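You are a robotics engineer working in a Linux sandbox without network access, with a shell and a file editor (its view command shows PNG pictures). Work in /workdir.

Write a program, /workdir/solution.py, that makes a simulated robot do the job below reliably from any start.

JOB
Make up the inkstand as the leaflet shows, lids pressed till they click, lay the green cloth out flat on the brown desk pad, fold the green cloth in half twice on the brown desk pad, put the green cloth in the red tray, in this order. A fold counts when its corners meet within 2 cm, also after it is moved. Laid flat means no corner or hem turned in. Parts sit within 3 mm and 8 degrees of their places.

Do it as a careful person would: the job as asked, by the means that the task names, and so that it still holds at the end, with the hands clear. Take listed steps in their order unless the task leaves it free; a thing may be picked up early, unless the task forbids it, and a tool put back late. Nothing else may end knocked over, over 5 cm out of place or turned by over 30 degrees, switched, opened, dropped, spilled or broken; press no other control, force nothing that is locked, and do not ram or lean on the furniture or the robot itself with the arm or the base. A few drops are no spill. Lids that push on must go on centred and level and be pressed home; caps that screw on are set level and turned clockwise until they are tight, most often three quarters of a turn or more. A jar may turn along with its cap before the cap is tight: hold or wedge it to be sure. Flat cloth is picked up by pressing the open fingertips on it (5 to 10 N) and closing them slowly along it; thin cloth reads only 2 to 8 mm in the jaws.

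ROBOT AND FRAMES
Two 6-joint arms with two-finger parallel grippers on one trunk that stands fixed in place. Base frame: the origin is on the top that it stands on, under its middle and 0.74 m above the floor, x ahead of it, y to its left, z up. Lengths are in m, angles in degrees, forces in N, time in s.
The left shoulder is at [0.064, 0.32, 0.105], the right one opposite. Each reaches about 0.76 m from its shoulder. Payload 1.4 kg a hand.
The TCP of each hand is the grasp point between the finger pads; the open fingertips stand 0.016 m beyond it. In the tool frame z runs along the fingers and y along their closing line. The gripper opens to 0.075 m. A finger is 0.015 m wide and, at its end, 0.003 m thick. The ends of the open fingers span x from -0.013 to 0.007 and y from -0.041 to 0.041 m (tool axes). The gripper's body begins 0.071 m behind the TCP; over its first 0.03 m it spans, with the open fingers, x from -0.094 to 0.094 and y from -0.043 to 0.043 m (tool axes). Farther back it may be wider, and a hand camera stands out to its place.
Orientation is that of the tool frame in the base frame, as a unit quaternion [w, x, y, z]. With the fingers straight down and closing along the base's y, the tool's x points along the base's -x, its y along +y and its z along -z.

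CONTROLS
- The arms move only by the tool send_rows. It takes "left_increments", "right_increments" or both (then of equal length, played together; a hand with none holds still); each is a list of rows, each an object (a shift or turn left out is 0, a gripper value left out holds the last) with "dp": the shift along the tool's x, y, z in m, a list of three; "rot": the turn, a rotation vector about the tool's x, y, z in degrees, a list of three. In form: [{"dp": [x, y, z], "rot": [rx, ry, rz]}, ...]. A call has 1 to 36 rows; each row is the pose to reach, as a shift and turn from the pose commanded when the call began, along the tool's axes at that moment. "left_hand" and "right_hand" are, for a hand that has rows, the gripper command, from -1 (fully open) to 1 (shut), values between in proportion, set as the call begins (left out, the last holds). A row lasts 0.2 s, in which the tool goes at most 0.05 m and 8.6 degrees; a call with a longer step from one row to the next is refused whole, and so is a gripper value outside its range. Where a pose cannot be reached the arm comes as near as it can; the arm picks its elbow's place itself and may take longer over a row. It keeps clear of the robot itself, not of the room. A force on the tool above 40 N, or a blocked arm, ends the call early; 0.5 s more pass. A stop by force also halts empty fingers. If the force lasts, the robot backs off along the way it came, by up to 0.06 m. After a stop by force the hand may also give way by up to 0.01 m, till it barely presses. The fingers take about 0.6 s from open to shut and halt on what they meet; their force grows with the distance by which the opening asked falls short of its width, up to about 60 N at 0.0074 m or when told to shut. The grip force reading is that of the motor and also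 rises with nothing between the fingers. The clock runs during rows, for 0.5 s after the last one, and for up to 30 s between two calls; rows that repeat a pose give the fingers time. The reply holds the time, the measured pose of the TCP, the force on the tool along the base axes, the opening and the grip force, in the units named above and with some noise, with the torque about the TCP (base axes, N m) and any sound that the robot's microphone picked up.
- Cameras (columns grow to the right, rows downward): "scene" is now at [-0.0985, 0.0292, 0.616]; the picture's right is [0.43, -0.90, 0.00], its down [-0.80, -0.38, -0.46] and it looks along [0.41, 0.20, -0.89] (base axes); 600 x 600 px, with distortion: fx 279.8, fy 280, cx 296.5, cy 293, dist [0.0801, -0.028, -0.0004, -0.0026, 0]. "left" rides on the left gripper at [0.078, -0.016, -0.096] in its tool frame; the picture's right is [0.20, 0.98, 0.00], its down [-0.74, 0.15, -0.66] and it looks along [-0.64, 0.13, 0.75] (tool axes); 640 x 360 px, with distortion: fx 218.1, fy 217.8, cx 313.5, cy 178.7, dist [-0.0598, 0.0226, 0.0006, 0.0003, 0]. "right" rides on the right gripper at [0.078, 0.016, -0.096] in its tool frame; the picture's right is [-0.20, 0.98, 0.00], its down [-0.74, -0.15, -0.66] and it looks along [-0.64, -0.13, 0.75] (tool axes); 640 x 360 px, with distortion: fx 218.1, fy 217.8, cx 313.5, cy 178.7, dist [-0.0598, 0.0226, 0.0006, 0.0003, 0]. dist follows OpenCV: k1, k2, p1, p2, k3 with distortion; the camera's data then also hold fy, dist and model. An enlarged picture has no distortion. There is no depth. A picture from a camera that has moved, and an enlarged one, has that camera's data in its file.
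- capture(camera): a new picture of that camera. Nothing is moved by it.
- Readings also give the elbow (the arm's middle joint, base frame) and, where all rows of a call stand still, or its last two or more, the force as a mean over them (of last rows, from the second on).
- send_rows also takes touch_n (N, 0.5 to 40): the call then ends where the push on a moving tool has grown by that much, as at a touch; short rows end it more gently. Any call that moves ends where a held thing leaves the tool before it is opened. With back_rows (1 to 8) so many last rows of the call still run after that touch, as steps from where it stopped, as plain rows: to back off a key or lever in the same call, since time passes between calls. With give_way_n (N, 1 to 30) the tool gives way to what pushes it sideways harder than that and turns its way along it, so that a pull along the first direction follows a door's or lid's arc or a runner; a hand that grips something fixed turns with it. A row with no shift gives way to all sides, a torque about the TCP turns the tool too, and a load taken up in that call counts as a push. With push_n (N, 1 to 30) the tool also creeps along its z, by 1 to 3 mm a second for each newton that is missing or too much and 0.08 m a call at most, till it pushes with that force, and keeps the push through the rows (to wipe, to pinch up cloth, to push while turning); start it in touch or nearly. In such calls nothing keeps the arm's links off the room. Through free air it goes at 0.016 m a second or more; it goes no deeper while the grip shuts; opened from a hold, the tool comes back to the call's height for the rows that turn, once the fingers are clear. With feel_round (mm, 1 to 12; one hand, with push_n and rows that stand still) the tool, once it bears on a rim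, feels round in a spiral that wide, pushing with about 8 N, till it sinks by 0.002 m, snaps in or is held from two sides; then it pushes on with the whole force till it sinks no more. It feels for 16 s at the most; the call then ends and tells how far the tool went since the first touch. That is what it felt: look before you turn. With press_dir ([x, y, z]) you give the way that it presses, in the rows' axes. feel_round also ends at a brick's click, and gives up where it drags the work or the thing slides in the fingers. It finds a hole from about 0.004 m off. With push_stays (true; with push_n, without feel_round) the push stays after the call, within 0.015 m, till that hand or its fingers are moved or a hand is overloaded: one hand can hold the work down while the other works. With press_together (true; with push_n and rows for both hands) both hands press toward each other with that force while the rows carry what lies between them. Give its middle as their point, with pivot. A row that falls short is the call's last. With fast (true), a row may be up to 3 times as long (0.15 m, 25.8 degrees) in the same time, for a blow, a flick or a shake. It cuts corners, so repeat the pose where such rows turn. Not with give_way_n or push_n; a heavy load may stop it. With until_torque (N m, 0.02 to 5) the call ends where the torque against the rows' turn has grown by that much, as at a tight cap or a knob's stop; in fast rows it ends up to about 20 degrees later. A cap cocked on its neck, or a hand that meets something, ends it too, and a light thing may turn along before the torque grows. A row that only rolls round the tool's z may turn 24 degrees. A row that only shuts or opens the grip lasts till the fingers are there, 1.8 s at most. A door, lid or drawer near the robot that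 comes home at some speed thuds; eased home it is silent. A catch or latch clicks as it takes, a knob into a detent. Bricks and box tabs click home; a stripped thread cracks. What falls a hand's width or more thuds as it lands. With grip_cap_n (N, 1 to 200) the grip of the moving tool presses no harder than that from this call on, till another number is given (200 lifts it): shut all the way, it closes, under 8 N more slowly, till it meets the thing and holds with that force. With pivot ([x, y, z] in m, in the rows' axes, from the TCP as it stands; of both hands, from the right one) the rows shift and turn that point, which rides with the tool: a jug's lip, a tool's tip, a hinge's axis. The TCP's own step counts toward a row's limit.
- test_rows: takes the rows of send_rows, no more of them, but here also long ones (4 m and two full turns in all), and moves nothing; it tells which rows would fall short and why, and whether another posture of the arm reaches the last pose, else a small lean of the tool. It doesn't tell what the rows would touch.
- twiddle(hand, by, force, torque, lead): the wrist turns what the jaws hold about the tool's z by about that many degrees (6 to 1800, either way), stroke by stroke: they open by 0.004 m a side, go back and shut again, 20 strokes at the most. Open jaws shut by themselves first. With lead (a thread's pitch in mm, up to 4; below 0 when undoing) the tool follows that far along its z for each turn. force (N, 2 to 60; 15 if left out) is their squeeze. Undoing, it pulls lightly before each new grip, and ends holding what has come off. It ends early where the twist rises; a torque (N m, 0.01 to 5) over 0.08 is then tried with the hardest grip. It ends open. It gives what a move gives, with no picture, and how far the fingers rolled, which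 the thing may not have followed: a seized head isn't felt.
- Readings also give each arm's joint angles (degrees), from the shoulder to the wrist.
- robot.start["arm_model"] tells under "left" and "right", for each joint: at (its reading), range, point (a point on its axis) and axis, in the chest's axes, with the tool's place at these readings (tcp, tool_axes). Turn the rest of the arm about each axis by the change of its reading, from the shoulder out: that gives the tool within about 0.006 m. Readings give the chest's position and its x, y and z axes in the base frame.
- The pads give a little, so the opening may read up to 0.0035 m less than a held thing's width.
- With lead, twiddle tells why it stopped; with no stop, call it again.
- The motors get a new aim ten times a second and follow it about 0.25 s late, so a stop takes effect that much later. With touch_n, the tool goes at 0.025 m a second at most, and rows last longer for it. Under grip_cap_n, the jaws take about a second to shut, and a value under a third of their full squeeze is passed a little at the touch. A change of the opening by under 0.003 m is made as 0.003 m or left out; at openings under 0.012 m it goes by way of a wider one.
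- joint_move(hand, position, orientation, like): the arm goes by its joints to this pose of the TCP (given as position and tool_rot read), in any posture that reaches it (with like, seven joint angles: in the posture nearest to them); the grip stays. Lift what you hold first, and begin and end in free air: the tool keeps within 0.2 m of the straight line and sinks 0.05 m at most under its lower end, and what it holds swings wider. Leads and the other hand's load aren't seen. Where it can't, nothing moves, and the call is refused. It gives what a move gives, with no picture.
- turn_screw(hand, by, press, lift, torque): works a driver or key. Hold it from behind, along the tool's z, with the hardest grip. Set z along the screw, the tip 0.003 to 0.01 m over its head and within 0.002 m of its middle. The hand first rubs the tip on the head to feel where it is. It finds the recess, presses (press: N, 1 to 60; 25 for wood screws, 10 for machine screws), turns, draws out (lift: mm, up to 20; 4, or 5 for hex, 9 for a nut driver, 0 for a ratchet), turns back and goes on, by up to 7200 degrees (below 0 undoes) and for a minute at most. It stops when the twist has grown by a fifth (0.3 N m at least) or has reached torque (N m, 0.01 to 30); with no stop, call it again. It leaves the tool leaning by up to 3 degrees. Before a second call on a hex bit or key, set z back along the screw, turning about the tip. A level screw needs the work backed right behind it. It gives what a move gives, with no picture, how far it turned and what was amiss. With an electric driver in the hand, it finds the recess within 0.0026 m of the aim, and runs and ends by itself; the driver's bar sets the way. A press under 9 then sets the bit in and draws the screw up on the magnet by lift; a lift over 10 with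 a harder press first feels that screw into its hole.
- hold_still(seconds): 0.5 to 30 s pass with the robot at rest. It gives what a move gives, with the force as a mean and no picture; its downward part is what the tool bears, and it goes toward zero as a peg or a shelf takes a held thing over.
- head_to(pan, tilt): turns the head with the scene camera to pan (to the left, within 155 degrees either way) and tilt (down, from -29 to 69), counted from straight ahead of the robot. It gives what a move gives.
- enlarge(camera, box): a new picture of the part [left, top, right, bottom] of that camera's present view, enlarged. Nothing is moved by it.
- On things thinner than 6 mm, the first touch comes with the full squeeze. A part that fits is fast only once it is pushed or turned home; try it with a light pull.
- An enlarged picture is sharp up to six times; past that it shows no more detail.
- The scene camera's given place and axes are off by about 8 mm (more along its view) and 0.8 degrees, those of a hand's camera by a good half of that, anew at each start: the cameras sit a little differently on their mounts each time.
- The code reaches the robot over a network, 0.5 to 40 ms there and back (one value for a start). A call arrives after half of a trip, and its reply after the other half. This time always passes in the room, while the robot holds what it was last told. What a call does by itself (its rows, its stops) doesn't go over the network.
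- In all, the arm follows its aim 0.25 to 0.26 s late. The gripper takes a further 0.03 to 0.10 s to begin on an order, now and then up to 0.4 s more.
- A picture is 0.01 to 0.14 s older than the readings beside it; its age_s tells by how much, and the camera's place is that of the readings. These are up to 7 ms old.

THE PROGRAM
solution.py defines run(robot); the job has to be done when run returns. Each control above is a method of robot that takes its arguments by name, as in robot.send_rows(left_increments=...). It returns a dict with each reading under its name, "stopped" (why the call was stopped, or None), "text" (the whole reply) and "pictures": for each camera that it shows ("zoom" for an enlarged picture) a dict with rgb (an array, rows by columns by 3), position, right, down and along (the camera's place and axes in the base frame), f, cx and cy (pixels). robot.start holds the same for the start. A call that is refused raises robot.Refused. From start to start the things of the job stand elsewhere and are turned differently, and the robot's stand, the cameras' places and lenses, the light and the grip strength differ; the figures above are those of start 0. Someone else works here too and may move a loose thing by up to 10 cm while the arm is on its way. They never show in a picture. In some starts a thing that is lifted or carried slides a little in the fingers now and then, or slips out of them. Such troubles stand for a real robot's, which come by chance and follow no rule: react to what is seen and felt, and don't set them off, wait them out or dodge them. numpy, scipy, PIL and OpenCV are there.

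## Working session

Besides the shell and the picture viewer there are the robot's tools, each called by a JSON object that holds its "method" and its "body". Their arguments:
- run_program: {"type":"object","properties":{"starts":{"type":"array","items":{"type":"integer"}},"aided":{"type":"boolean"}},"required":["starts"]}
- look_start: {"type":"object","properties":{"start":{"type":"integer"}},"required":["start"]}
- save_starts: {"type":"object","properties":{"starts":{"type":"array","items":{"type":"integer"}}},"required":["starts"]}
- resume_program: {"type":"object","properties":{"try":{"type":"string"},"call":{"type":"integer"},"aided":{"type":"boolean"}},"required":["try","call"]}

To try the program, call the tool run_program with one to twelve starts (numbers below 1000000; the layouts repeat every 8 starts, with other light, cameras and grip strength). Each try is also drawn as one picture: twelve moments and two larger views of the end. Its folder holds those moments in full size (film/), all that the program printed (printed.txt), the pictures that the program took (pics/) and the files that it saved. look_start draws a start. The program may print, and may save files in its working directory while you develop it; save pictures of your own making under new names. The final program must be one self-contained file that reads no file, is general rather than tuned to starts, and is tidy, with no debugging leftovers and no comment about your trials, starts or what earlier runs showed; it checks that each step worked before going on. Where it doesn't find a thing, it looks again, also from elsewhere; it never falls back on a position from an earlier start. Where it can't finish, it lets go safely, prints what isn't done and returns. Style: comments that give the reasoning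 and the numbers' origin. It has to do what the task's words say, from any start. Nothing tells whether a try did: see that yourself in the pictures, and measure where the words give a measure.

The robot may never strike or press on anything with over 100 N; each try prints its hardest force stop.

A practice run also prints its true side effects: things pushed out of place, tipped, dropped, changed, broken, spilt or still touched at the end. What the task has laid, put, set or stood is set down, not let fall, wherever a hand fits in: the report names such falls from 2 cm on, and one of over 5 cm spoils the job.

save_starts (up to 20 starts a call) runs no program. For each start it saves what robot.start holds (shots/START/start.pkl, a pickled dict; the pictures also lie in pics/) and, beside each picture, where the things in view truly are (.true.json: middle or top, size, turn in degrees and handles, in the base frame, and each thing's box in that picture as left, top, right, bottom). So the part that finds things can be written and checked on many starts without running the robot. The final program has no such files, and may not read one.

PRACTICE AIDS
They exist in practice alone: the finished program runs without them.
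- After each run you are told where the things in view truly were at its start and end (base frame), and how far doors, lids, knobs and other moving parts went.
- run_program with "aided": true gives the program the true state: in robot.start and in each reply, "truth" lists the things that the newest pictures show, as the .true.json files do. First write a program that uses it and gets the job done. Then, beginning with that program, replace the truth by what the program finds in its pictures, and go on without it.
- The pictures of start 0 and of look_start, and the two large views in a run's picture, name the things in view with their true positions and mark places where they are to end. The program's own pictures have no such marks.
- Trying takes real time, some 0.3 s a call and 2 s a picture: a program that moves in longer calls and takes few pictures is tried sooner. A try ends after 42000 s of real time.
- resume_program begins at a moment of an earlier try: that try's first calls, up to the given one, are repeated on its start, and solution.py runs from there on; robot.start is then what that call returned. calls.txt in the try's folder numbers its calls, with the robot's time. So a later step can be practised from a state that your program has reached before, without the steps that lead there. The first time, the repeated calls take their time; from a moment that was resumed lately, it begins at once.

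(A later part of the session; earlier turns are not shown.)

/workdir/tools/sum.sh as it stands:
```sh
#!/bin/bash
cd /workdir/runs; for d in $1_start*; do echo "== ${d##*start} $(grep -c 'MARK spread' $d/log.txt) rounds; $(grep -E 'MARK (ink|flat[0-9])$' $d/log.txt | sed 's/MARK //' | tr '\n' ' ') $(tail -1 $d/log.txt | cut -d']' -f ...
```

{"method": "run_program", "body": {"starts": [38,47,48,51,54,55,56,57,58,59,60,61], "aided": true}}

```text
start 38: the program ran to its end; ended at 1901 s after 1036 calls; force stops 0; side effects: none; picture: runs/096_start38/film.png
truly, at the start (base frame, m): inkstand base middle [0.123, 0.567, 0.015], turned 90.0 degrees; inkwell middle [0.281, 0.623, 0.027], turned 93.0 degrees; pen socket middle [0.371, 0.512, 0.022], turned 88.0 degrees; desk pen middle [0.348, 0.461, 0.066], turned 88.0 degrees; inkwell middle [0.353, 0.621, 0.027], turned 84.0 degrees; pen socket middle [0.256, 0.515, 0.022], turned 88.0 degrees; desk pen middle [0.276, 0.463, 0.066], turned 88.0 degrees; sand shaker middle [0.314, 0.513, 0.028], turned 88.0 degrees; inkwell lid middle [0.351, 0.561, 0.015], turned 88.0 degrees; inkwell lid middle [0.279, 0.563, 0.015], turned 88.0 degrees; green cloth middle [0.185, 0.217, 0.025], its own corners [[0.276, 0.157, 0.006], [0.256, 0.236, 0.001], [0.128, 0.3, 0.001], [0.152, 0.144, 0.001]], 18% lying open; brown desk pad top [0.2, 0.215, 0.0], turned 90.0 degrees; red tray inside top [0.269, -0.143, 0.005], turned 74.0 degrees; inkstand parts tray middle [0.315, 0.547, 0.019], turned 88.0 degrees; red tray middle [0.269, -0.143, 0.011], turned 74.0 degrees; inkstand leaflet middle [-0.158, 0.525, 0.133], turned 80.0 degrees
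truly, at the end (base frame, m): inkstand base middle [0.123, 0.567, 0.015], turned 90.0 degrees; inkwell middle [0.123, 0.518, 0.034], turned 90.0 degrees; pen socket middle [0.123, 0.666, 0.029], turned 85.0 degrees; desk pen middle [0.123, 0.471, 0.079], turned 133.0 degrees; inkwell middle [0.123, 0.614, 0.034], turned 90.0 degrees; pen socket middle [0.124, 0.468, 0.029], turned 124.0 degrees; desk pen middle [0.122, 0.666, 0.079], turned 132.0 degrees; sand shaker middle [0.124, 0.566, 0.035], turned 96.0 degrees; inkwell lid middle [0.123, 0.614, 0.056], turned 116.0 degrees; inkwell lid middle [0.123, 0.518, 0.056], turned 113.0 degrees; green cloth middle [0.258, 0.174, 0.003], its own corners [[0.416, 0.313, 0.003], [0.415, 0.125, 0.001], [0.12, 0.122, 0.012], [0.103, 0.319, 0.001]], 78% lying open; brown desk pad top [0.2, 0.215, 0.0], turned 90.0 degrees; red tray inside top [0.269, -0.143, 0.005], turned 74.0 degrees; red tray middle [0.269, -0.143, 0.011], turned 74.0 degrees; inkstand parts tray middle [0.315, 0.547, 0.019], turned 88.0 degrees; inkstand leaflet middle [-0.158, 0.525, 0.133], turned 80.0 degrees

start 47: the program ran to its end; ended at 1818 s after 1004 calls; force stops 0; side effects: none; picture: runs/096_start47/film.png
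truly, at the start (base frame, m): inkstand base middle [0.102, 0.561, 0.015], turned 79.0 degrees; inkwell middle [0.264, 0.61, 0.027], turned 95.0 degrees; pen socket middle [0.358, 0.501, 0.022], turned 90.0 degrees; desk pen middle [0.336, 0.45, 0.066], turned 90.0 degrees; inkwell middle [0.336, 0.61, 0.027], turned 86.0 degrees; pen socket middle [0.242, 0.501, 0.022], turned 90.0 degrees; desk pen middle [0.264, 0.45, 0.066], turned 90.0 degrees; sand shaker middle [0.3, 0.501, 0.028], turned 90.0 degrees; inkwell lid middle [0.336, 0.55, 0.015], turned 90.0 degrees; inkwell lid middle [0.264, 0.55, 0.015], turned 90.0 degrees; green cloth middle [0.185, 0.217, 0.025], its own corners [[0.276, 0.157, 0.006], [0.256, 0.236, 0.001], [0.128, 0.3, 0.001], [0.152, 0.144, 0.001]], 18% lying open; brown desk pad top [0.2, 0.215, 0.0], turned 90.0 degrees; red tray inside top [0.303, -0.144, 0.005], turned 93.0 degrees; red tray middle [0.303, -0.144, 0.011], turned 93.0 degrees; inkstand parts tray middle [0.3, 0.535, 0.019], turned 90.0 degrees; inkstand leaflet middle [-0.151, 0.446, 0.133], turned 94.0 degrees
truly, at the end (base frame, m): inkstand base middle [0.102, 0.561, 0.015], turned 79.0 degrees; inkwell middle [0.093, 0.514, 0.034], turned 78.0 degrees; pen socket middle [0.121, 0.658, 0.029], turned 101.0 degrees; desk pen middle [0.082, 0.467, 0.079], turned 154.0 degrees; inkwell middle [0.111, 0.609, 0.034], turned 79.0 degrees; pen socket middle [0.084, 0.465, 0.029], turned 127.0 degrees; desk pen middle [0.119, 0.658, 0.079], turned 133.0 degrees; sand shaker middle [0.102, 0.561, 0.035], turned 91.0 degrees; inkwell lid middle [0.111, 0.609, 0.056], turned 149.0 degrees; inkwell lid middle [0.093, 0.514, 0.056], turned 161.0 degrees; green cloth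 middle [0.319, -0.14, 0.01], its own corners [[0.401, -0.204, 0.008], [0.394, -0.21, 0.006], [0.391, -0.214, 0.006], [0.399, -0.208, 0.007]], 25% lying open; brown desk pad top [0.2, 0.215, 0.0], turned 90.0 degrees; red tray inside top [0.303, -0.144, 0.005], turned 93.0 degrees; red tray middle [0.303, -0.144, 0.011], turned 93.0 degrees; inkstand parts tray middle [0.3, 0.535, 0.019], turned 90.0 degrees

start 48: the program ran to its end; ended at 1907 s after 1034 calls; force stops 0; side effects: signing cloth is still touched; picture: runs/096_start48/film.png
truly, at the start (base frame, m): inkstand base middle [0.11, 0.538, 0.015], turned 94.0 degrees; inkwell middle [0.278, 0.631, 0.027], turned 97.0 degrees; pen socket middle [0.375, 0.525, 0.022], turned 92.0 degrees; desk pen middle [0.355, 0.474, 0.066], turned 92.0 degrees; inkwell middle [0.35, 0.634, 0.027], turned 88.0 degrees; pen socket middle [0.259, 0.522, 0.022], turned 92.0 degrees; desk pen middle [0.283, 0.471, 0.066], turned 92.0 degrees; sand shaker middle [0.317, 0.524, 0.028], turned 92.0 degrees; inkwell lid middle [0.351, 0.574, 0.015], turned 92.0 degrees; inkwell lid middle [0.279, 0.571, 0.015], turned 92.0 degrees; green cloth middle [0.185, 0.217, 0.025], its own corners [[0.276, 0.157, 0.006], [0.256, 0.236, 0.001], [0.128, 0.3, 0.001], [0.152, 0.144, 0.001]], 18% lying open; brown desk pad top [0.2, 0.215, 0.0], turned 90.0 degrees; red tray inside top [0.235, -0.137, 0.005], turned 90.0 degrees; inkstand leaflet middle [-0.139, 0.569, 0.133], turned 78.0 degrees; red tray middle [0.235, -0.137, 0.011], turned 90.0 degrees; inkstand parts tray middle [0.316, 0.558, 0.019], turned 92.0 degrees
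truly, at the end (base frame, m): inkstand base middle [0.11, 0.538, 0.015], turned 94.0 degrees; inkwell middle [0.113, 0.49, 0.034], turned 94.0 degrees; pen socket middle [0.117, 0.44, 0.029], turned 44.0 degrees; desk pen middle [0.114, 0.439, 0.079], turned 146.0 degrees; inkwell middle [0.108, 0.586, 0.034], turned 93.0 degrees; pen socket middle [0.105, 0.637, 0.029], turned 144.0 degrees; desk pen middle [0.105, 0.638, 0.079], turned 136.0 degrees; sand shaker middle [0.11, 0.538, 0.035], turned 88.0 degrees; inkwell lid middle [0.113, 0.49, 0.056], turned 163.0 degrees; inkwell lid middle [0.108, 0.586, 0.056], turned 160.0 degrees; green cloth middle [0.337, 0.196, 0.009], its own corners [[0.183, 0.034, 0.001], [0.462, 0.05, 0.068], [0.478, 0.35, 0.067], [0.181, 0.348, 0.004]], 93% lying open; brown desk pad top [0.2, 0.215, 0.0], turned 90.0 degrees; red tray inside top [0.235, -0.137, 0.005], turned 90.0 degrees; inkstand parts tray middle [0.316, 0.558, 0.019], turned 92.0 degrees; red tray middle [0.235, -0.137, 0.011], turned 90.0 degrees

start 51: the program ran to its end; ended at 1902 s after 1045 calls; force stops 0; side effects: signing cloth is still touched; picture: runs/096_start51/film.png
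truly, at the start (base frame, m): inkstand base middle [0.092, 0.551, 0.015], turned 105.0 degrees; inkwell middle [0.281, 0.644, 0.027], turned 92.0 degrees; pen socket middle [0.368, 0.53, 0.022], turned 87.0 degrees; desk pen middle [0.344, 0.481, 0.066], turned 87.0 degrees; inkwell middle [0.353, 0.64, 0.027], turned 83.0 degrees; pen socket middle [0.253, 0.537, 0.022], turned 87.0 degrees; desk pen middle [0.272, 0.485, 0.066], turned 87.0 degrees; sand shaker middle [0.311, 0.534, 0.028], turned 87.0 degrees; inkwell lid middle [0.349, 0.581, 0.015], turned 87.0 degrees; inkwell lid middle [0.278, 0.584, 0.015], turned 87.0 degrees; green cloth middle [0.185, 0.217, 0.025], its own corners [[0.276, 0.157, 0.006], [0.256, 0.236, 0.001], [0.128, 0.3, 0.001], [0.152, 0.144, 0.001]], 18% lying open; brown desk pad top [0.2, 0.215, 0.0], turned 90.0 degrees; red tray inside top [0.245, -0.132, 0.005], turned 84.0 degrees; inkstand parts tray middle [0.313, 0.568, 0.019], turned 87.0 degrees; red tray middle [0.245, -0.132, 0.011], turned 84.0 degrees; inkstand leaflet middle [-0.14, 0.514, 0.133], turned 88.0 degrees
truly, at the end (base frame, m): inkstand base middle [0.092, 0.551, 0.015], turned 105.0 degrees; inkwell middle [0.105, 0.504, 0.034], turned 105.0 degrees; pen socket middle [0.067, 0.646, 0.029], turned 99.0 degrees; desk pen middle [0.119, 0.455, 0.079], turned 144.0 degrees; inkwell middle [0.08, 0.597, 0.034], turned 105.0 degrees; pen socket middle [0.118, 0.456, 0.029], turned 125.0 degrees; desk pen middle [0.068, 0.642, 0.079], turned 132.0 degrees; sand shaker middle [0.092, 0.55, 0.035], turned 105.0 degrees; inkwell lid middle [0.08, 0.597, 0.056], turned 178.0 degrees; inkwell lid middle [0.105, 0.504, 0.056], turned 152.0 degrees; green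 cloth middle [0.315, 0.12, 0.006], its own corners [[0.253, 0.054, 0.038], [0.249, 0.062, 0.032], [0.244, 0.043, 0.01], [0.252, 0.039, 0.014]], 26% lying open; brown desk pad top [0.2, 0.215, 0.0], turned 90.0 degrees; red tray middle [0.245, -0.132, 0.011], turned 84.0 degrees; inkstand parts tray middle [0.313, 0.568, 0.019], turned 87.0 degrees

start 54: the program ran to its end; ended at 1902 s after 1052 calls; force stops 1, the hardest at 62 N; side effects: signing cloth is still touched; picture: runs/096_start54/film.png
truly, at the start (base frame, m): inkstand base middle [0.123, 0.567, 0.015], turned 90.0 degrees; inkwell middle [0.281, 0.623, 0.027], turned 93.0 degrees; pen socket middle [0.371, 0.512, 0.022], turned 88.0 degrees; desk pen middle [0.348, 0.461, 0.066], turned 88.0 degrees; inkwell middle [0.353, 0.621, 0.027], turned 84.0 degrees; pen socket middle [0.256, 0.515, 0.022], turned 88.0 degrees; desk pen middle [0.276, 0.463, 0.066], turned 88.0 degrees; sand shaker middle [0.314, 0.513, 0.028], turned 88.0 degrees; inkwell lid middle [0.351, 0.561, 0.015], turned 88.0 degrees; inkwell lid middle [0.279, 0.563, 0.015], turned 88.0 degrees; green cloth middle [0.185, 0.217, 0.025], its own corners [[0.276, 0.157, 0.006], [0.256, 0.236, 0.001], [0.128, 0.3, 0.001], [0.152, 0.144, 0.001]], 18% lying open; brown desk pad top [0.2, 0.215, 0.0], turned 90.0 degrees; red tray inside top [0.269, -0.143, 0.005], turned 74.0 degrees; inkstand parts tray middle [0.315, 0.547, 0.019], turned 88.0 degrees; red tray middle [0.269, -0.143, 0.011], turned 74.0 degrees; inkstand leaflet middle [-0.158, 0.525, 0.133], turned 80.0 degrees
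truly, at the end (base frame, m): inkstand base middle [0.123, 0.567, 0.015], turned 90.0 degrees; inkwell middle [0.123, 0.519, 0.034], turned 90.0 degrees; pen socket middle [0.122, 0.666, 0.029], turned 86.0 degrees; desk pen middle [0.124, 0.467, 0.079], turned 130.0 degrees; inkwell middle [0.122, 0.614, 0.034], turned 90.0 degrees; pen socket middle [0.124, 0.468, 0.029], turned 101.0 degrees; desk pen middle [0.124, 0.663, 0.079], turned 131.0 degrees; sand shaker middle [0.123, 0.566, 0.035], turned 117.0 degrees; inkwell lid middle [0.123, 0.519, 0.056], turned 115.0 degrees; inkwell lid middle [0.122, 0.614, 0.056], turned 116.0 degrees; green cloth middle [0.351, 0.205, 0.002], its own corners [[0.189, 0.356, 0.001], [0.201, 0.051, 0.001], [0.504, 0.057, 0.03], [0.494, 0.355, 0.031]], 98% lying open; brown desk pad top [0.2, 0.215, 0.0], turned 90.0 degrees; red tray inside top [0.269, -0.143, 0.005], turned 74.0 degrees; inkstand parts tray middle [0.315, 0.547, 0.019], turned 88.0 degrees; red tray middle [0.269, -0.143, 0.011], turned 74.0 degrees

start 55: the program ran to its end; ended at 1902 s after 1022 calls; force stops 0; side effects: signing cloth is still touched; picture: runs/096_start55/film.png
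truly, at the start (base frame, m): inkstand base middle [0.102, 0.561, 0.015], turned 79.0 degrees; inkwell middle [0.264, 0.61, 0.027], turned 95.0 degrees; pen socket middle [0.358, 0.501, 0.022], turned 90.0 degrees; desk pen middle [0.336, 0.45, 0.066], turned 90.0 degrees; inkwell middle [0.336, 0.61, 0.027], turned 86.0 degrees; pen socket middle [0.242, 0.501, 0.022], turned 90.0 degrees; desk pen middle [0.264, 0.45, 0.066], turned 90.0 degrees; sand shaker middle [0.3, 0.501, 0.028], turned 90.0 degrees; inkwell lid middle [0.336, 0.55, 0.015], turned 90.0 degrees; inkwell lid middle [0.264, 0.55, 0.015], turned 90.0 degrees; green cloth middle [0.185, 0.217, 0.025], its own corners [[0.276, 0.157, 0.006], [0.256, 0.236, 0.001], [0.128, 0.3, 0.001], [0.152, 0.144, 0.001]], 18% lying open; brown desk pad top [0.2, 0.215, 0.0], turned 90.0 degrees; red tray inside top [0.303, -0.144, 0.005], turned 93.0 degrees; red tray middle [0.303, -0.144, 0.011], turned 93.0 degrees; inkstand parts tray middle [0.3, 0.535, 0.019], turned 90.0 degrees; inkstand leaflet middle [-0.151, 0.446, 0.133], turned 94.0 degrees
truly, at the end (base frame, m): inkstand base middle [0.102, 0.561, 0.015], turned 79.0 degrees; inkwell middle [0.094, 0.514, 0.034], turned 79.0 degrees; pen socket middle [0.121, 0.658, 0.029], turned 87.0 degrees; desk pen middle [0.081, 0.464, 0.079], turned 152.0 degrees; inkwell middle [0.112, 0.608, 0.034], turned 79.0 degrees; pen socket middle [0.084, 0.465, 0.029], turned 125.0 degrees; desk pen middle [0.119, 0.657, 0.079], turned 133.0 degrees; sand shaker middle [0.103, 0.561, 0.035], turned 91.0 degrees; inkwell lid middle [0.112, 0.608, 0.056], turned 148.0 degrees; inkwell lid middle [0.094, 0.514, 0.056], turned 161.0 degrees; green cloth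 middle [0.265, 0.203, 0.002], its own corners [[0.393, 0.054, 0.001], [0.414, 0.365, 0.005], [0.1, 0.349, 0.001], [0.139, 0.055, 0.001]], 94% lying open; brown desk pad top [0.2, 0.215, 0.0], turned 90.0 degrees; red tray inside top [0.303, -0.144, 0.005], turned 93.0 degrees; inkstand parts tray middle [0.3, 0.535, 0.019], turned 90.0 degrees; red tray middle [0.303, -0.144, 0.011], turned 93.0 degrees

start 56: the program ran to its end; ended at 1902 s after 989 calls; force stops 0; side effects: none; picture: runs/096_start56/film.png
truly, at the start (base frame, m): inkstand base middle [0.11, 0.538, 0.015], turned 94.0 degrees; inkwell middle [0.278, 0.631, 0.027], turned 97.0 degrees; pen socket middle [0.375, 0.525, 0.022], turned 92.0 degrees; desk pen middle [0.355, 0.474, 0.066], turned 92.0 degrees; inkwell middle [0.35, 0.634, 0.027], turned 88.0 degrees; pen socket middle [0.259, 0.522, 0.022], turned 92.0 degrees; desk pen middle [0.283, 0.471, 0.066], turned 92.0 degrees; sand shaker middle [0.317, 0.524, 0.028], turned 92.0 degrees; inkwell lid middle [0.351, 0.574, 0.015], turned 92.0 degrees; inkwell lid middle [0.279, 0.571, 0.015], turned 92.0 degrees; green cloth middle [0.185, 0.217, 0.025], its own corners [[0.276, 0.157, 0.006], [0.256, 0.236, 0.001], [0.128, 0.3, 0.001], [0.152, 0.144, 0.001]], 18% lying open; brown desk pad top [0.2, 0.215, 0.0], turned 90.0 degrees; red tray inside top [0.235, -0.137, 0.005], turned 90.0 degrees; inkstand leaflet middle [-0.139, 0.569, 0.133], turned 78.0 degrees; red tray middle [0.235, -0.137, 0.011], turned 90.0 degrees; inkstand parts tray middle [0.316, 0.558, 0.019], turned 92.0 degrees
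truly, at the end (base frame, m): inkstand base middle [0.11, 0.538, 0.015], turned 94.0 degrees; inkwell middle [0.114, 0.49, 0.034], turned 94.0 degrees; pen socket middle [0.105, 0.636, 0.029], turned 87.0 degrees; desk pen middle [0.117, 0.44, 0.079], turned 146.0 degrees; inkwell middle [0.107, 0.586, 0.034], turned 93.0 degrees; pen socket middle [0.117, 0.44, 0.029], turned 110.0 degrees; desk pen middle [0.106, 0.636, 0.079], turned 138.0 degrees; sand shaker middle [0.111, 0.538, 0.035], turned 88.0 degrees; inkwell lid middle [0.107, 0.586, 0.056], turned 169.0 degrees; inkwell lid middle [0.114, 0.49, 0.056], turned 123.0 degrees; green cloth middle [0.258, 0.17, 0.003], its own corners [[0.104, 0.096, 0.003], [0.1, 0.1, 0.001], [0.412, 0.096, 0.001], [0.414, 0.092, 0.001]], 49% lying open; brown desk pad top [0.2, 0.215, 0.0], turned 90.0 degrees; red tray inside top [0.235, -0.137, 0.005], turned 90.0 degrees; red tray middle [0.235, -0.137, 0.011], turned 90.0 degrees; inkstand parts tray middle [0.316, 0.557, 0.019], turned 92.0 degrees

start 57: the program ran to its end; ended at 1624 s after 918 calls; force stops 0; side effects: none; picture: runs/096_start57/film.png
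truly, at the start (base frame, m): inkstand base middle [0.113, 0.559, 0.015], turned 86.0 degrees; inkwell middle [0.294, 0.633, 0.027], turned 88.0 degrees; pen socket middle [0.374, 0.513, 0.022], turned 83.0 degrees; desk pen middle [0.346, 0.465, 0.066], turned 83.0 degrees; inkwell middle [0.366, 0.624, 0.027], turned 79.0 degrees; pen socket middle [0.26, 0.527, 0.022], turned 83.0 degrees; desk pen middle [0.275, 0.474, 0.066], turned 83.0 degrees; sand shaker middle [0.317, 0.52, 0.028], turned 83.0 degrees; inkwell lid middle [0.358, 0.564, 0.015], turned 83.0 degrees; inkwell lid middle [0.287, 0.573, 0.015], turned 83.0 degrees; green cloth middle [0.185, 0.217, 0.025], its own corners [[0.276, 0.157, 0.006], [0.256, 0.236, 0.001], [0.128, 0.3, 0.001], [0.152, 0.144, 0.001]], 18% lying open; brown desk pad top [0.2, 0.215, 0.0], turned 90.0 degrees; red tray inside top [0.264, -0.156, 0.005], turned 95.0 degrees; red tray middle [0.264, -0.156, 0.011], turned 95.0 degrees; inkstand parts tray middle [0.321, 0.554, 0.019], turned 83.0 degrees; inkstand leaflet middle [-0.153, 0.447, 0.133], turned 82.0 degrees
truly, at the end (base frame, m): inkstand base middle [0.113, 0.559, 0.015], turned 86.0 degrees; inkwell middle [0.11, 0.511, 0.034], turned 86.0 degrees; pen socket middle [0.12, 0.657, 0.029], turned 90.0 degrees; desk pen middle [0.106, 0.461, 0.079], turned 140.0 degrees; inkwell middle [0.117, 0.607, 0.034], turned 86.0 degrees; pen socket middle [0.107, 0.461, 0.029], turned 128.0 degrees; desk pen middle [0.121, 0.657, 0.079], turned 125.0 degrees; sand shaker middle [0.113, 0.559, 0.035], turned 108.0 degrees; inkwell lid middle [0.117, 0.607, 0.056], turned 172.0 degrees; inkwell lid middle [0.11, 0.511, 0.056], turned 151.0 degrees; green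 cloth middle [0.275, -0.154, 0.009], its own corners [[0.352, -0.218, 0.011], [0.355, -0.22, 0.006], [0.355, -0.218, 0.008], [0.354, -0.223, 0.01]], 26% lying open; brown desk pad top [0.2, 0.215, 0.0], turned 90.0 degrees; red tray inside top [0.264, -0.156, 0.005], turned 95.0 degrees; red tray middle [0.264, -0.156, 0.011], turned 95.0 degrees; inkstand parts tray middle [0.321, 0.555, 0.019], turned 83.0 degrees

start 58: the program ran to its end; ended at 1680 s after 945 calls; force stops 0; side effects: none; picture: runs/096_start58/film.png
truly, at the start (base frame, m): inkstand base middle [0.108, 0.549, 0.015], turned 91.0 degrees; inkwell middle [0.267, 0.623, 0.027], turned 97.0 degrees; pen socket middle [0.364, 0.516, 0.022], turned 92.0 degrees; desk pen middle [0.344, 0.465, 0.066], turned 92.0 degrees; inkwell middle [0.339, 0.625, 0.027], turned 88.0 degrees; pen socket middle [0.249, 0.513, 0.022], turned 92.0 degrees; desk pen middle [0.272, 0.463, 0.066], turned 92.0 degrees; sand shaker middle [0.307, 0.515, 0.028], turned 92.0 degrees; inkwell lid middle [0.341, 0.565, 0.015], turned 92.0 degrees; inkwell lid middle [0.269, 0.563, 0.015], turned 92.0 degrees; green cloth middle [0.185, 0.217, 0.025], its own corners [[0.276, 0.157, 0.006], [0.256, 0.236, 0.001], [0.128, 0.3, 0.001], [0.152, 0.144, 0.001]], 18% lying open; brown desk pad top [0.2, 0.215, 0.0], turned 90.0 degrees; red tray inside top [0.275, -0.128, 0.005], turned 69.0 degrees; red tray middle [0.275, -0.128, 0.011], turned 69.0 degrees; inkstand leaflet middle [-0.145, 0.495, 0.133], turned 89.0 degrees; inkstand parts tray middle [0.306, 0.549, 0.019], turned 92.0 degrees
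truly, at the end (base frame, m): inkstand base middle [0.108, 0.549, 0.015], turned 91.0 degrees; inkwell middle [0.109, 0.5, 0.034], turned 91.0 degrees; pen socket middle [0.106, 0.647, 0.029], turned 90.0 degrees; desk pen middle [0.11, 0.454, 0.079], turned 155.0 degrees; inkwell middle [0.107, 0.597, 0.034], turned 92.0 degrees; pen socket middle [0.111, 0.451, 0.029], turned 135.0 degrees; desk pen middle [0.105, 0.647, 0.079], turned 136.0 degrees; sand shaker middle [0.109, 0.548, 0.035], turned 90.0 degrees; inkwell lid middle [0.107, 0.597, 0.056], turned 119.0 degrees; inkwell lid middle [0.109, 0.5, 0.056], turned 117.0 degrees; green cloth middle [0.284, -0.138, 0.011], its own corners [[0.333, -0.222, 0.011], [0.333, -0.225, 0.006], [0.332, -0.23, 0.007], [0.33, -0.231, 0.007]], 26% lying open; brown desk pad top [0.2, 0.215, 0.0], turned 90.0 degrees; red tray inside top [0.275, -0.128, 0.005], turned 69.0 degrees; red tray middle [0.275, -0.128, 0.011], turned 69.0 degrees; inkstand parts tray middle [0.306, 0.549, 0.019], turned 92.0 degrees

start 59: the program ran to its end; ended at 1901 s after 1036 calls; force stops 0; side effects: none; picture: runs/096_start59/film.png
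truly, at the start (base frame, m): inkstand base middle [0.092, 0.551, 0.015], turned 105.0 degrees; inkwell middle [0.281, 0.644, 0.027], turned 92.0 degrees; pen socket middle [0.368, 0.53, 0.022], turned 87.0 degrees; desk pen middle [0.344, 0.481, 0.066], turned 87.0 degrees; inkwell middle [0.353, 0.64, 0.027], turned 83.0 degrees; pen socket middle [0.253, 0.537, 0.022], turned 87.0 degrees; desk pen middle [0.272, 0.485, 0.066], turned 87.0 degrees; sand shaker middle [0.311, 0.534, 0.028], turned 87.0 degrees; inkwell lid middle [0.349, 0.581, 0.015], turned 87.0 degrees; inkwell lid middle [0.278, 0.584, 0.015], turned 87.0 degrees; green cloth middle [0.185, 0.217, 0.025], its own corners [[0.276, 0.157, 0.006], [0.256, 0.236, 0.001], [0.128, 0.3, 0.001], [0.152, 0.144, 0.001]], 18% lying open; brown desk pad top [0.2, 0.215, 0.0], turned 90.0 degrees; red tray inside top [0.245, -0.132, 0.005], turned 84.0 degrees; inkstand parts tray middle [0.313, 0.568, 0.019], turned 87.0 degrees; red tray middle [0.245, -0.132, 0.011], turned 84.0 degrees; inkstand leaflet middle [-0.14, 0.514, 0.133], turned 88.0 degrees
truly, at the end (base frame, m): inkstand base middle [0.092, 0.551, 0.015], turned 105.0 degrees; inkwell middle [0.105, 0.504, 0.034], turned 105.0 degrees; pen socket middle [0.067, 0.646, 0.029], turned 98.0 degrees; desk pen middle [0.119, 0.455, 0.079], turned 142.0 degrees; inkwell middle [0.08, 0.597, 0.034], turned 105.0 degrees; pen socket middle [0.119, 0.456, 0.029], turned 125.0 degrees; desk pen middle [0.067, 0.643, 0.079], turned 133.0 degrees; sand shaker middle [0.093, 0.55, 0.035], turned 104.0 degrees; inkwell lid middle [0.08, 0.597, 0.056], turned 167.0 degrees; inkwell lid middle [0.105, 0.504, 0.056], turned 151.0 degrees; green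 cloth middle [0.276, 0.177, 0.003], its own corners [[0.298, 0.017, 0.001], [0.3, 0.314, 0.013], [0.369, 0.339, 0.001], [0.386, 0.034, 0.006]], 59% lying open; brown desk pad top [0.2, 0.215, 0.0], turned 90.0 degrees; red tray inside top [0.245, -0.132, 0.005], turned 84.0 degrees; red tray middle [0.245, -0.132, 0.011], turned 84.0 degrees; inkstand parts tray middle [0.313, 0.568, 0.019], turned 87.0 degrees; inkstand leaflet middle [-0.14, 0.514, 0.133], turned 88.0 degrees

start 60: the program ran to its end; ended at 1900 s after 1057 calls; force stops 0; side effects: signing cloth is still touched; picture: runs/096_start60/film.png
truly, at the start (base frame, m): inkstand base middle [0.097, 0.565, 0.015], turned 79.0 degrees; inkwell middle [0.264, 0.61, 0.027], turned 95.0 degrees; pen socket middle [0.358, 0.501, 0.022], turned 90.0 degrees; desk pen middle [0.336, 0.45, 0.066], turned 90.0 degrees; inkwell middle [0.336, 0.61, 0.027], turned 86.0 degrees; pen socket middle [0.242, 0.501, 0.022], turned 90.0 degrees; desk pen middle [0.264, 0.45, 0.066], turned 90.0 degrees; sand shaker middle [0.3, 0.501, 0.028], turned 90.0 degrees; inkwell lid middle [0.336, 0.55, 0.015], turned 90.0 degrees; inkwell lid middle [0.264, 0.55, 0.015], turned 90.0 degrees; green cloth middle [0.185, 0.217, 0.025], its own corners [[0.276, 0.157, 0.006], [0.256, 0.236, 0.001], [0.128, 0.3, 0.001], [0.152, 0.144, 0.001]], 18% lying open; brown desk pad top [0.2, 0.215, 0.0], turned 90.0 degrees; red tray inside top [0.287, -0.12, 0.005], turned 97.0 degrees; red tray middle [0.287, -0.12, 0.011], turned 97.0 degrees; inkstand leaflet middle [-0.144, 0.504, 0.133], turned 88.0 degrees; inkstand parts tray middle [0.3, 0.535, 0.019], turned 90.0 degrees
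truly, at the end (base frame, m): inkstand base middle [0.097, 0.565, 0.015], turned 79.0 degrees; inkwell middle [0.088, 0.517, 0.034], turned 79.0 degrees; pen socket middle [0.115, 0.662, 0.029], turned 89.0 degrees; desk pen middle [0.079, 0.468, 0.079], turned 152.0 degrees; inkwell middle [0.105, 0.612, 0.034], turned 78.0 degrees; pen socket middle [0.079, 0.468, 0.029], turned 127.0 degrees; desk pen middle [0.116, 0.662, 0.079], turned 133.0 degrees; sand shaker middle [0.097, 0.564, 0.035], turned 91.0 degrees; inkwell lid middle [0.105, 0.612, 0.056], turned 79.0 degrees; inkwell lid middle [0.088, 0.517, 0.056], turned 71.0 degrees; green cloth middle [0.383, 0.181, 0.215], its own corners [[0.398, 0.04, 0.082], [0.399, 0.069, 0.33], [0.404, 0.312, 0.33], [0.384, 0.31, 0.082]], 15% lying open; brown desk pad top [0.2, 0.215, 0.0], turned 90.0 degrees; red tray inside top [0.287, -0.12, 0.005], turned 97.0 degrees; red tray middle [0.287, -0.12, 0.011], turned 97.0 degrees; inkstand parts tray middle [0.301, 0.534, 0.019], turned 90.0 degrees

start 61: the program ran to its end; ended at 1903 s after 1070 calls; force stops 0; side effects: none; picture: runs/096_start61/film.png
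truly, at the start (base frame, m): inkstand base middle [0.112, 0.537, 0.015], turned 93.0 degrees; inkwell middle [0.264, 0.61, 0.027], turned 95.0 degrees; pen socket middle [0.358, 0.501, 0.022], turned 90.0 degrees; desk pen middle [0.336, 0.45, 0.066], turned 90.0 degrees; inkwell middle [0.336, 0.61, 0.027], turned 86.0 degrees; pen socket middle [0.242, 0.501, 0.022], turned 90.0 degrees; desk pen middle [0.264, 0.45, 0.066], turned 90.0 degrees; sand shaker middle [0.3, 0.501, 0.028], turned 90.0 degrees; inkwell lid middle [0.336, 0.55, 0.015], turned 90.0 degrees; inkwell lid middle [0.264, 0.55, 0.015], turned 90.0 degrees; green cloth middle [0.185, 0.217, 0.025], its own corners [[0.276, 0.157, 0.006], [0.256, 0.236, 0.001], [0.128, 0.3, 0.001], [0.152, 0.144, 0.001]], 18% lying open; brown desk pad top [0.2, 0.215, 0.0], turned 90.0 degrees; red tray inside top [0.273, -0.152, 0.005], turned 83.0 degrees; inkstand parts tray middle [0.3, 0.535, 0.019], turned 90.0 degrees; red tray middle [0.273, -0.152, 0.011], turned 83.0 degrees; inkstand leaflet middle [-0.114, 0.584, 0.133], turned 88.0 degrees
truly, at the end (base frame, m): inkstand base middle [0.112, 0.537, 0.015], turned 93.0 degrees; inkwell middle [0.116, 0.489, 0.034], turned 93.0 degrees; pen socket middle [0.107, 0.636, 0.029], turned 85.0 degrees; desk pen middle [0.117, 0.442, 0.079], turned 161.0 degrees; inkwell middle [0.109, 0.585, 0.034], turned 93.0 degrees; pen socket middle [0.118, 0.439, 0.029], turned 122.0 degrees; desk pen middle [0.108, 0.633, 0.079], turned 135.0 degrees; sand shaker middle [0.113, 0.537, 0.035], turned 87.0 degrees; inkwell lid middle [0.109, 0.585, 0.056], turned 118.0 degrees; inkwell lid middle [0.116, 0.489, 0.056], turned 153.0 degrees; green cloth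 middle [0.309, 0.121, 0.001], its own corners [[0.465, 0.05, -0.011], [0.155, 0.044, 0.002], [0.15, 0.046, 0.005], [0.456, 0.062, -0.004]], 51% lying open; brown desk pad top [0.2, 0.215, 0.0], turned 90.0 degrees; red tray inside top [0.273, -0.152, 0.005], turned 83.0 degrees; red tray middle [0.273, -0.152, 0.011], turned 83.0 degrees; inkstand parts tray middle [0.3, 0.535, 0.019], turned 90.0 degrees
```

```bash
cd /workdir && cp -r src src_096 && tools/sum.sh 096 14 | cut -c1-110; python3 tools/growth.py 096 | cut -c1-75; python3 tools/fold1.py 096 | sed 's/seen-true.*turn/turn/; s/ off.*//'
```

```text
== 38 22 rounds; [223 340s] ink [469 849s] flat4 [634 1129s] flat3  [1036 1901s
[521 926s] the corners of the first fold do not meet [fold_once]
[805 1424s] once more [stow]
[935 1706s] a hand does not hold the cloth [pull_open, pinch, check_hold]
[1036 1901s] FAILED SystemError(time cap) [(main, 2394), (do_job, 2375), (spread_out, 2235), (inspect, 2032), 
== 47 17 rounds; [240 375s] ink [387 662s] flat4 [832 1522s] flat3  [1004 1818s
[145 227s] stopped in row 5 (left hand): the held thing left the tool [place, insert, move, follow] 0.0 [0.117
[166 260s] the steel socket is not to be found [pick, survey] 0.0748 [0.2471 0.6494 0.1554] [([0.121, 0.657, 0
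[502 854s] the corners of the second fold do not meet [fold_again]
== 48 24 rounds; [226 354s] ink [884 1643s] flat4  [1034 1907s
[677 1254s] a hand does not hold the cloth [hang_out, take_far_edge, scoop, check_hold]
[923 1703s] the lower half does not lie smooth [fold_once]
[1034 1907s] FAILED SystemError(time cap) [(main, 2394), (do_job, 2375), (spread_out, 2250), (hang_out, 2204),
== 51 21 rounds; [224 348s] ink [549 975s] flat4 [938 1729s] flat3  [1045 1902s
[256 412s] a hand does not hold the cloth [pull_open, pinch, check_hold]
[356 610s] a hand does not hold the cloth [pull_open, pinch, check_hold]
[663 1163s] the corners of the second fold do not meet [fold_again]
[718 1270s] a hand does not hold the cloth [pull_open, pinch, check_hold]
[839 1535s] a hand does not hold the cloth [pull_open, pinch, check_hold]
[1045 1902s] FAILED SystemError(time cap) [(main, 2394), (do_job, 2378), (fold_again, 2333), (look, 894), (sho
== 54 16 rounds; [242 370s] ink [387 662s] flat4 [745 1327s] flat3  [1052 1902s
[112 165s] stopped in row 6 (left hand): the force on the tool passed its limit at 62 N (the readings are from
[560 961s] once more [stow]
[889 1572s] the corners of the second fold do not meet [fold_again]
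[1052 1902s] FAILED SystemError(time cap) [(main, 2394), (do_job, 2375), (spread_out, 2250), (hang_out, 2206),
== 55 26 rounds; [226 356s] ink  [1022 1902s
[881 1637s] a hand does not hold the cloth [pull_open, pinch, check_hold]
[1022 1902s] FAILED SystemError(time cap) [(main, 2394), (do_job, 2375), (spread_out, 2257), (pull_open, 2175)
== 56 22 rounds; [233 359s] ink [603 1148s] flat4 [918 1780s] flat3  [989 1902s
[120 185s] the fingers have missed the gold lid [pick, grasp] 0.0 [0.274  0.5719 0.0083] [([0.107, 0.586, 0.05
[328 563s] a hand does not hold the cloth [pull_open, pinch, check_hold]
[422 763s] stopped in row 26 (right hand): the held thing left the tool [pull_open, tauten, carry, travel]
[718 1336s] the corners of the second fold do not meet [fold_again]
[793 1526s] a pose was out of reach [pull_open, pinch, set_down, go, follow]
[818 1584s] a hand does not hold the cloth [pull_open, pinch, check_hold]
[989 1902s] FAILED SystemError(time cap) [(main, 2394), (do_job, 2378), (fold_again, 2321), (take_far_edge, 20
== 57 12 rounds; [234 366s] ink [392 673s] flat4 [747 1326s] flat3  [918 1624s
[172 269s] the fingers have missed the copper shaker [pick, grasp] 0.0 [0.3087 0.5133 0.0267] [([0.356, 0.565,
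[267 438s] stopped in row 4 (left hand): the held thing left the tool [pull_open, pinch, move, follow]
[577 997s] once more [stow]
== 58 14 rounds; [241 376s] ink [394 682s] flat4 [772 1384s] flat3  [945 1680s
[68 105s] stopped in row 5 (left hand): the held thing left the tool [pick, grasp, rise, travel] 0.0 [0.3309 0
[312 531s] a hand does not hold the cloth [pull_open, pinch, check_hold]
[566 977s] the cloth does not lie folded in the tray [stow, stow]
== 59 20 rounds; [222 346s] ink [568 1060s] flat4 [978 1806s] flat3  [1036 1901s
[349 613s] a hand does not hold the cloth [pull_open, pinch, check_hold]
[756 1383s] once more [stow]
[814 1485s] stopped in row 3 (right hand): the held thing left the tool [pull_open, tauten, carry_between, car
[1032 1892s] the lower half does not lie smooth [fold_once]
[1036 1901s] FAILED SystemError(time cap) [(main, 2394), (do_job, 2387), (put_down, 2009), (slip_out, 1995), (
== 60 26 rounds; [222 355s] ink [972 1764s] flat4  [1057 1900s
[255 418s] stopped in row 4 (left hand): the held thing left the tool [pull_open, pinch, move, follow]
[390 678s] a hand does not hold the cloth [hang_out, take_far_edge, scoop, check_hold]
[461 796s] a hand does not hold the cloth [hang_out, take_far_edge, scoop, check_hold]
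[1005 1810s] a hand does not hold the cloth [fold_once, take_far_edge, scoop, check_hold]
[1031 1850s] the cloth shows no straight edge [hang_out, take_far_edge]
[1057 1900s] FAILED SystemError(time cap) [(main, 2394), (do_job, 2375), (spread_out, 2257), (pull_open, 2177)
== 61 18 rounds; [279 450s] ink [406 691s] flat4 [840 1504s] flat3 [968 1724s] flat2  [1070 1903s
[195 320s] the steel socket does not go in [place, insert] 0.0187 [0.1178 0.4353 0.037 ] [([0.108, 0.635, 0.02
[577 985s] once more [stow]
[879 1564s] the lower half does not lie smooth [fold_once]
[1070 1903s] FAILED SystemError(time cap) [(main, 2394), (do_job, 2378), (fold_again, 2321), (take_far_edge, 2
096 38  7/0   7/4   7/4   6/6  | 16 13 13  9 | fold2 [[-5, 5], [-8, 4], [-1
096 47 16/7  16/7  16/7  16/8  | 19 | fold2 [[11, -12], [-5, -1], [-4, -9]]
096 47  5/1  10/3  10/3   9/2  | 10 12 10 14 | fold2 [[-7, 4], [2, -1], [-2
096 51  4/1   5/3   5/3   3/2  | 12 | fold2 [[-2, 5], [-6, -6], [-6, -5]] e
096 54 10/3  10/4  10/4  10/4  | 10  9 14  5 | fold2 [[3, -9], [0, -6], [-5
096 54 20/8  20/7  20/7  21/8  22/6  | 26 | fold2 [[-11, -18], [4, 3], [4, 
096 56 11/9  10/8  10/8  11/7  | 17 | fold2 [[10, -6], [2, -1], [-6, -9]] e
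096 57  6/8   5/6   5/6   5/7  | 13 12 12  8 | fold2 [[3, -4], [-8, 3], [-4
096 57  4/6   2/6   2/6   3/5  | 10  8 12  6 | fold2 [[-1, -2], [-1, 1], [-
096 58  6/5   8/7   8/7   8/4  | 14  8 12 10 | fold2 [[-6, 6], [-1, -6], [-
096 58  8/9   7/7   7/7   5/7  | 14 12 22 10 | fold2 [[-3, 4], [-6, 5], [-1
096 59  6/10  6/9   6/9   6/8  | 10  9 12 11 | fold2 [[-2, 5], [-7, 0], [-7
096 61  2/3   4/1   4/1   4/2  | 11 10 12 14 | fold2 [[-2, 4], [0, -6], [-6
38 lead [14.] heldx ( 12, 11) turn -3 lowmov x ( -3,  7) down x ( -1,  4) fall x ( 10,  0) END x ( 12, -3) y ( 13, 14)
38 lead [17.] heldx (  7, 16) turn  5 lowmov x (  1,  2) down x (-15,  1) fall x ( 11,  1) END x ( -5,  0) y ( -5,  0)
47 lead [8.] heldx (  8, -6) turn  0 lowmov x ( -1,  1) down x ( -1, -5) fall x ( 11,  5) END x ( 11, -1) y ( 12,  7)
47 lead [14.] heldx ( 14,  8) turn  3 lowmov x (  6,  7) down x ( -3,  3) fall x (  4,  3) END x ( -5, -1) y ( -2,  0)
51 lead [12.] heldx ( 13,  8) turn  1 lowmov x (  5, 10) down x ( -1,  5) fall x (  4,  6) END x ( -2,  1) y ( -3, -1)
51 lead [13.] heldx (  9, 10) turn  4 lowmov x (  9,  1) down x (  8,  8) fall x (  7,  1) END x (  6,  8) y (  7,  7)
54 lead [14.] heldx (  7,  5) turn  1 lowmov x ( -1,  4) down x (-11, -1) fall x ( 11,  4) END x (  1, -1) y ( 10,  3)
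54 lead [20.] heldx ( 18, 11) turn  3 lowmov x (  1,  0) down x (-10,  1) fall x (  2, -3) END x ( -9, -2) y ( 18,  8)
56 lead [4.] heldx (  0, -5) turn  6 lowmov x (  0,  1) down x ( -6,  1) fall x ( 15,  8) END x (  9,  8) y (  7,  4)
56 lead [10.] heldx ( 10, -3) turn  4 lowmov x (  0,  0) down x ( -4, -3) fall x (  9,  7) END x (  5,  4) y (  5,  2)
57 lead [18.] heldx ( 24,  0) turn  1 lowmov x (  8,  0) down x (  9,-14) fall x (  3, 10) END x (  4, -4) y (  5,  7)
57 lead [8.] heldx (  8,  9) turn  0 lowmov x (  0,  8) down x ( -4, 12) fall x (  4,  2) END x (  0,  6) y (  4,  1)
58 lead [11.] heldx (  0,  5) turn  6 lowmov x (  1,  5) down x (-17, -1) fall x ( 14,  8) END x ( -4,  2) y ( -4, -5)
58 lead [13.] heldx ( 15,  7) turn  3 lowmov x (  7,  1) down x ( -4,  1) fall x (  5,  3) END x ( -6,  3) y ( -6,  8)
59 lead [19.] heldx ( 12,  5) turn  3 lowmov x (  2,  0) down x ( -7,-11) fall x (  7,  1) END x ( -2,-10) y ( -6, -2)
61 lead [15.] heldx ( 17,  7) turn  0 lowmov x (  4,  2) down x ( -1, -1) fall x (  5,  3) END x (  0,  0) y ( -2,  3)
61 lead [17.] heldx ( 12,  4) turn  5 lowmov x ( -3,  8) down x (-16, -8) fall x ( 11,  3) END x ( -2,-13) y ( -2, -8)
```

```bash
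cd /workdir; cat tools/rounds.py; python3 tools/rounds.py 9 0.37 096_start55 096_start60
```

```text
"""rounds.py cols scale run_start[:from:to] ...: the picture at the beginning of each spreading round, with what was done"""
import sys, re, glob
from PIL import Image, ImageDraw
cols, sc, ims = int(sys.argv[1]), float(sys.argv[2]), []
for a in sys.argv[3:]:
    run, lo, hi = (a.split(':') + ['0', '999'])[:3]; L = open('/workdir/runs/%s/log.txt' % run).read().split('\n'); out = []
    idx = [i for i, l in enumerate(L) if 'MARK spread' in l]
    for n, (i, j) in enumerate(zip(idx, idx[1:] + [len(L)])):
        k = int(re.search(r'CLOTH (\d+) p', L[i - 1])[1]); t = '\n'.join(L[i:j])
        what = 'FLAT' if 'MARK flat' in t else 'pull' if 'option' in t else 'hang' if ' ends ' in t else 'slide'
        q = re.search(r'CLOTH (\d+) q', t); f = glob.glob('/workdir/runs/%s/d%03d_*' % (run, int(q[1]) if q and what == 'pull' else k))[0]
        im = Image.open(f).crop((50, 0, 510, 430)); im = im.resize((int(im.width * sc), int(im.height * sc)), Image.LANCZOS)
        ImageDraw.Draw(im).text((2, im.height - 12), '%s #%d c%s %s%s' % (run.split('start')[1], n, L[i][1:].split()[0], what, ' !' if 'TROUBLE' in t else ''), fill=(255, 255, 255)); out.append(im)
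    ims += out[int(lo):int(hi)]
w, h = ims[0].size; W = Image.new('RGB', (w * cols, h * -(-len(ims) // cols)))
for k, i in enumerate(ims): W.paste(i, (k % cols * w, k // cols * h))
W.save('/workdir/pics/m.png'); print(W.size)
(1530, 954)
```

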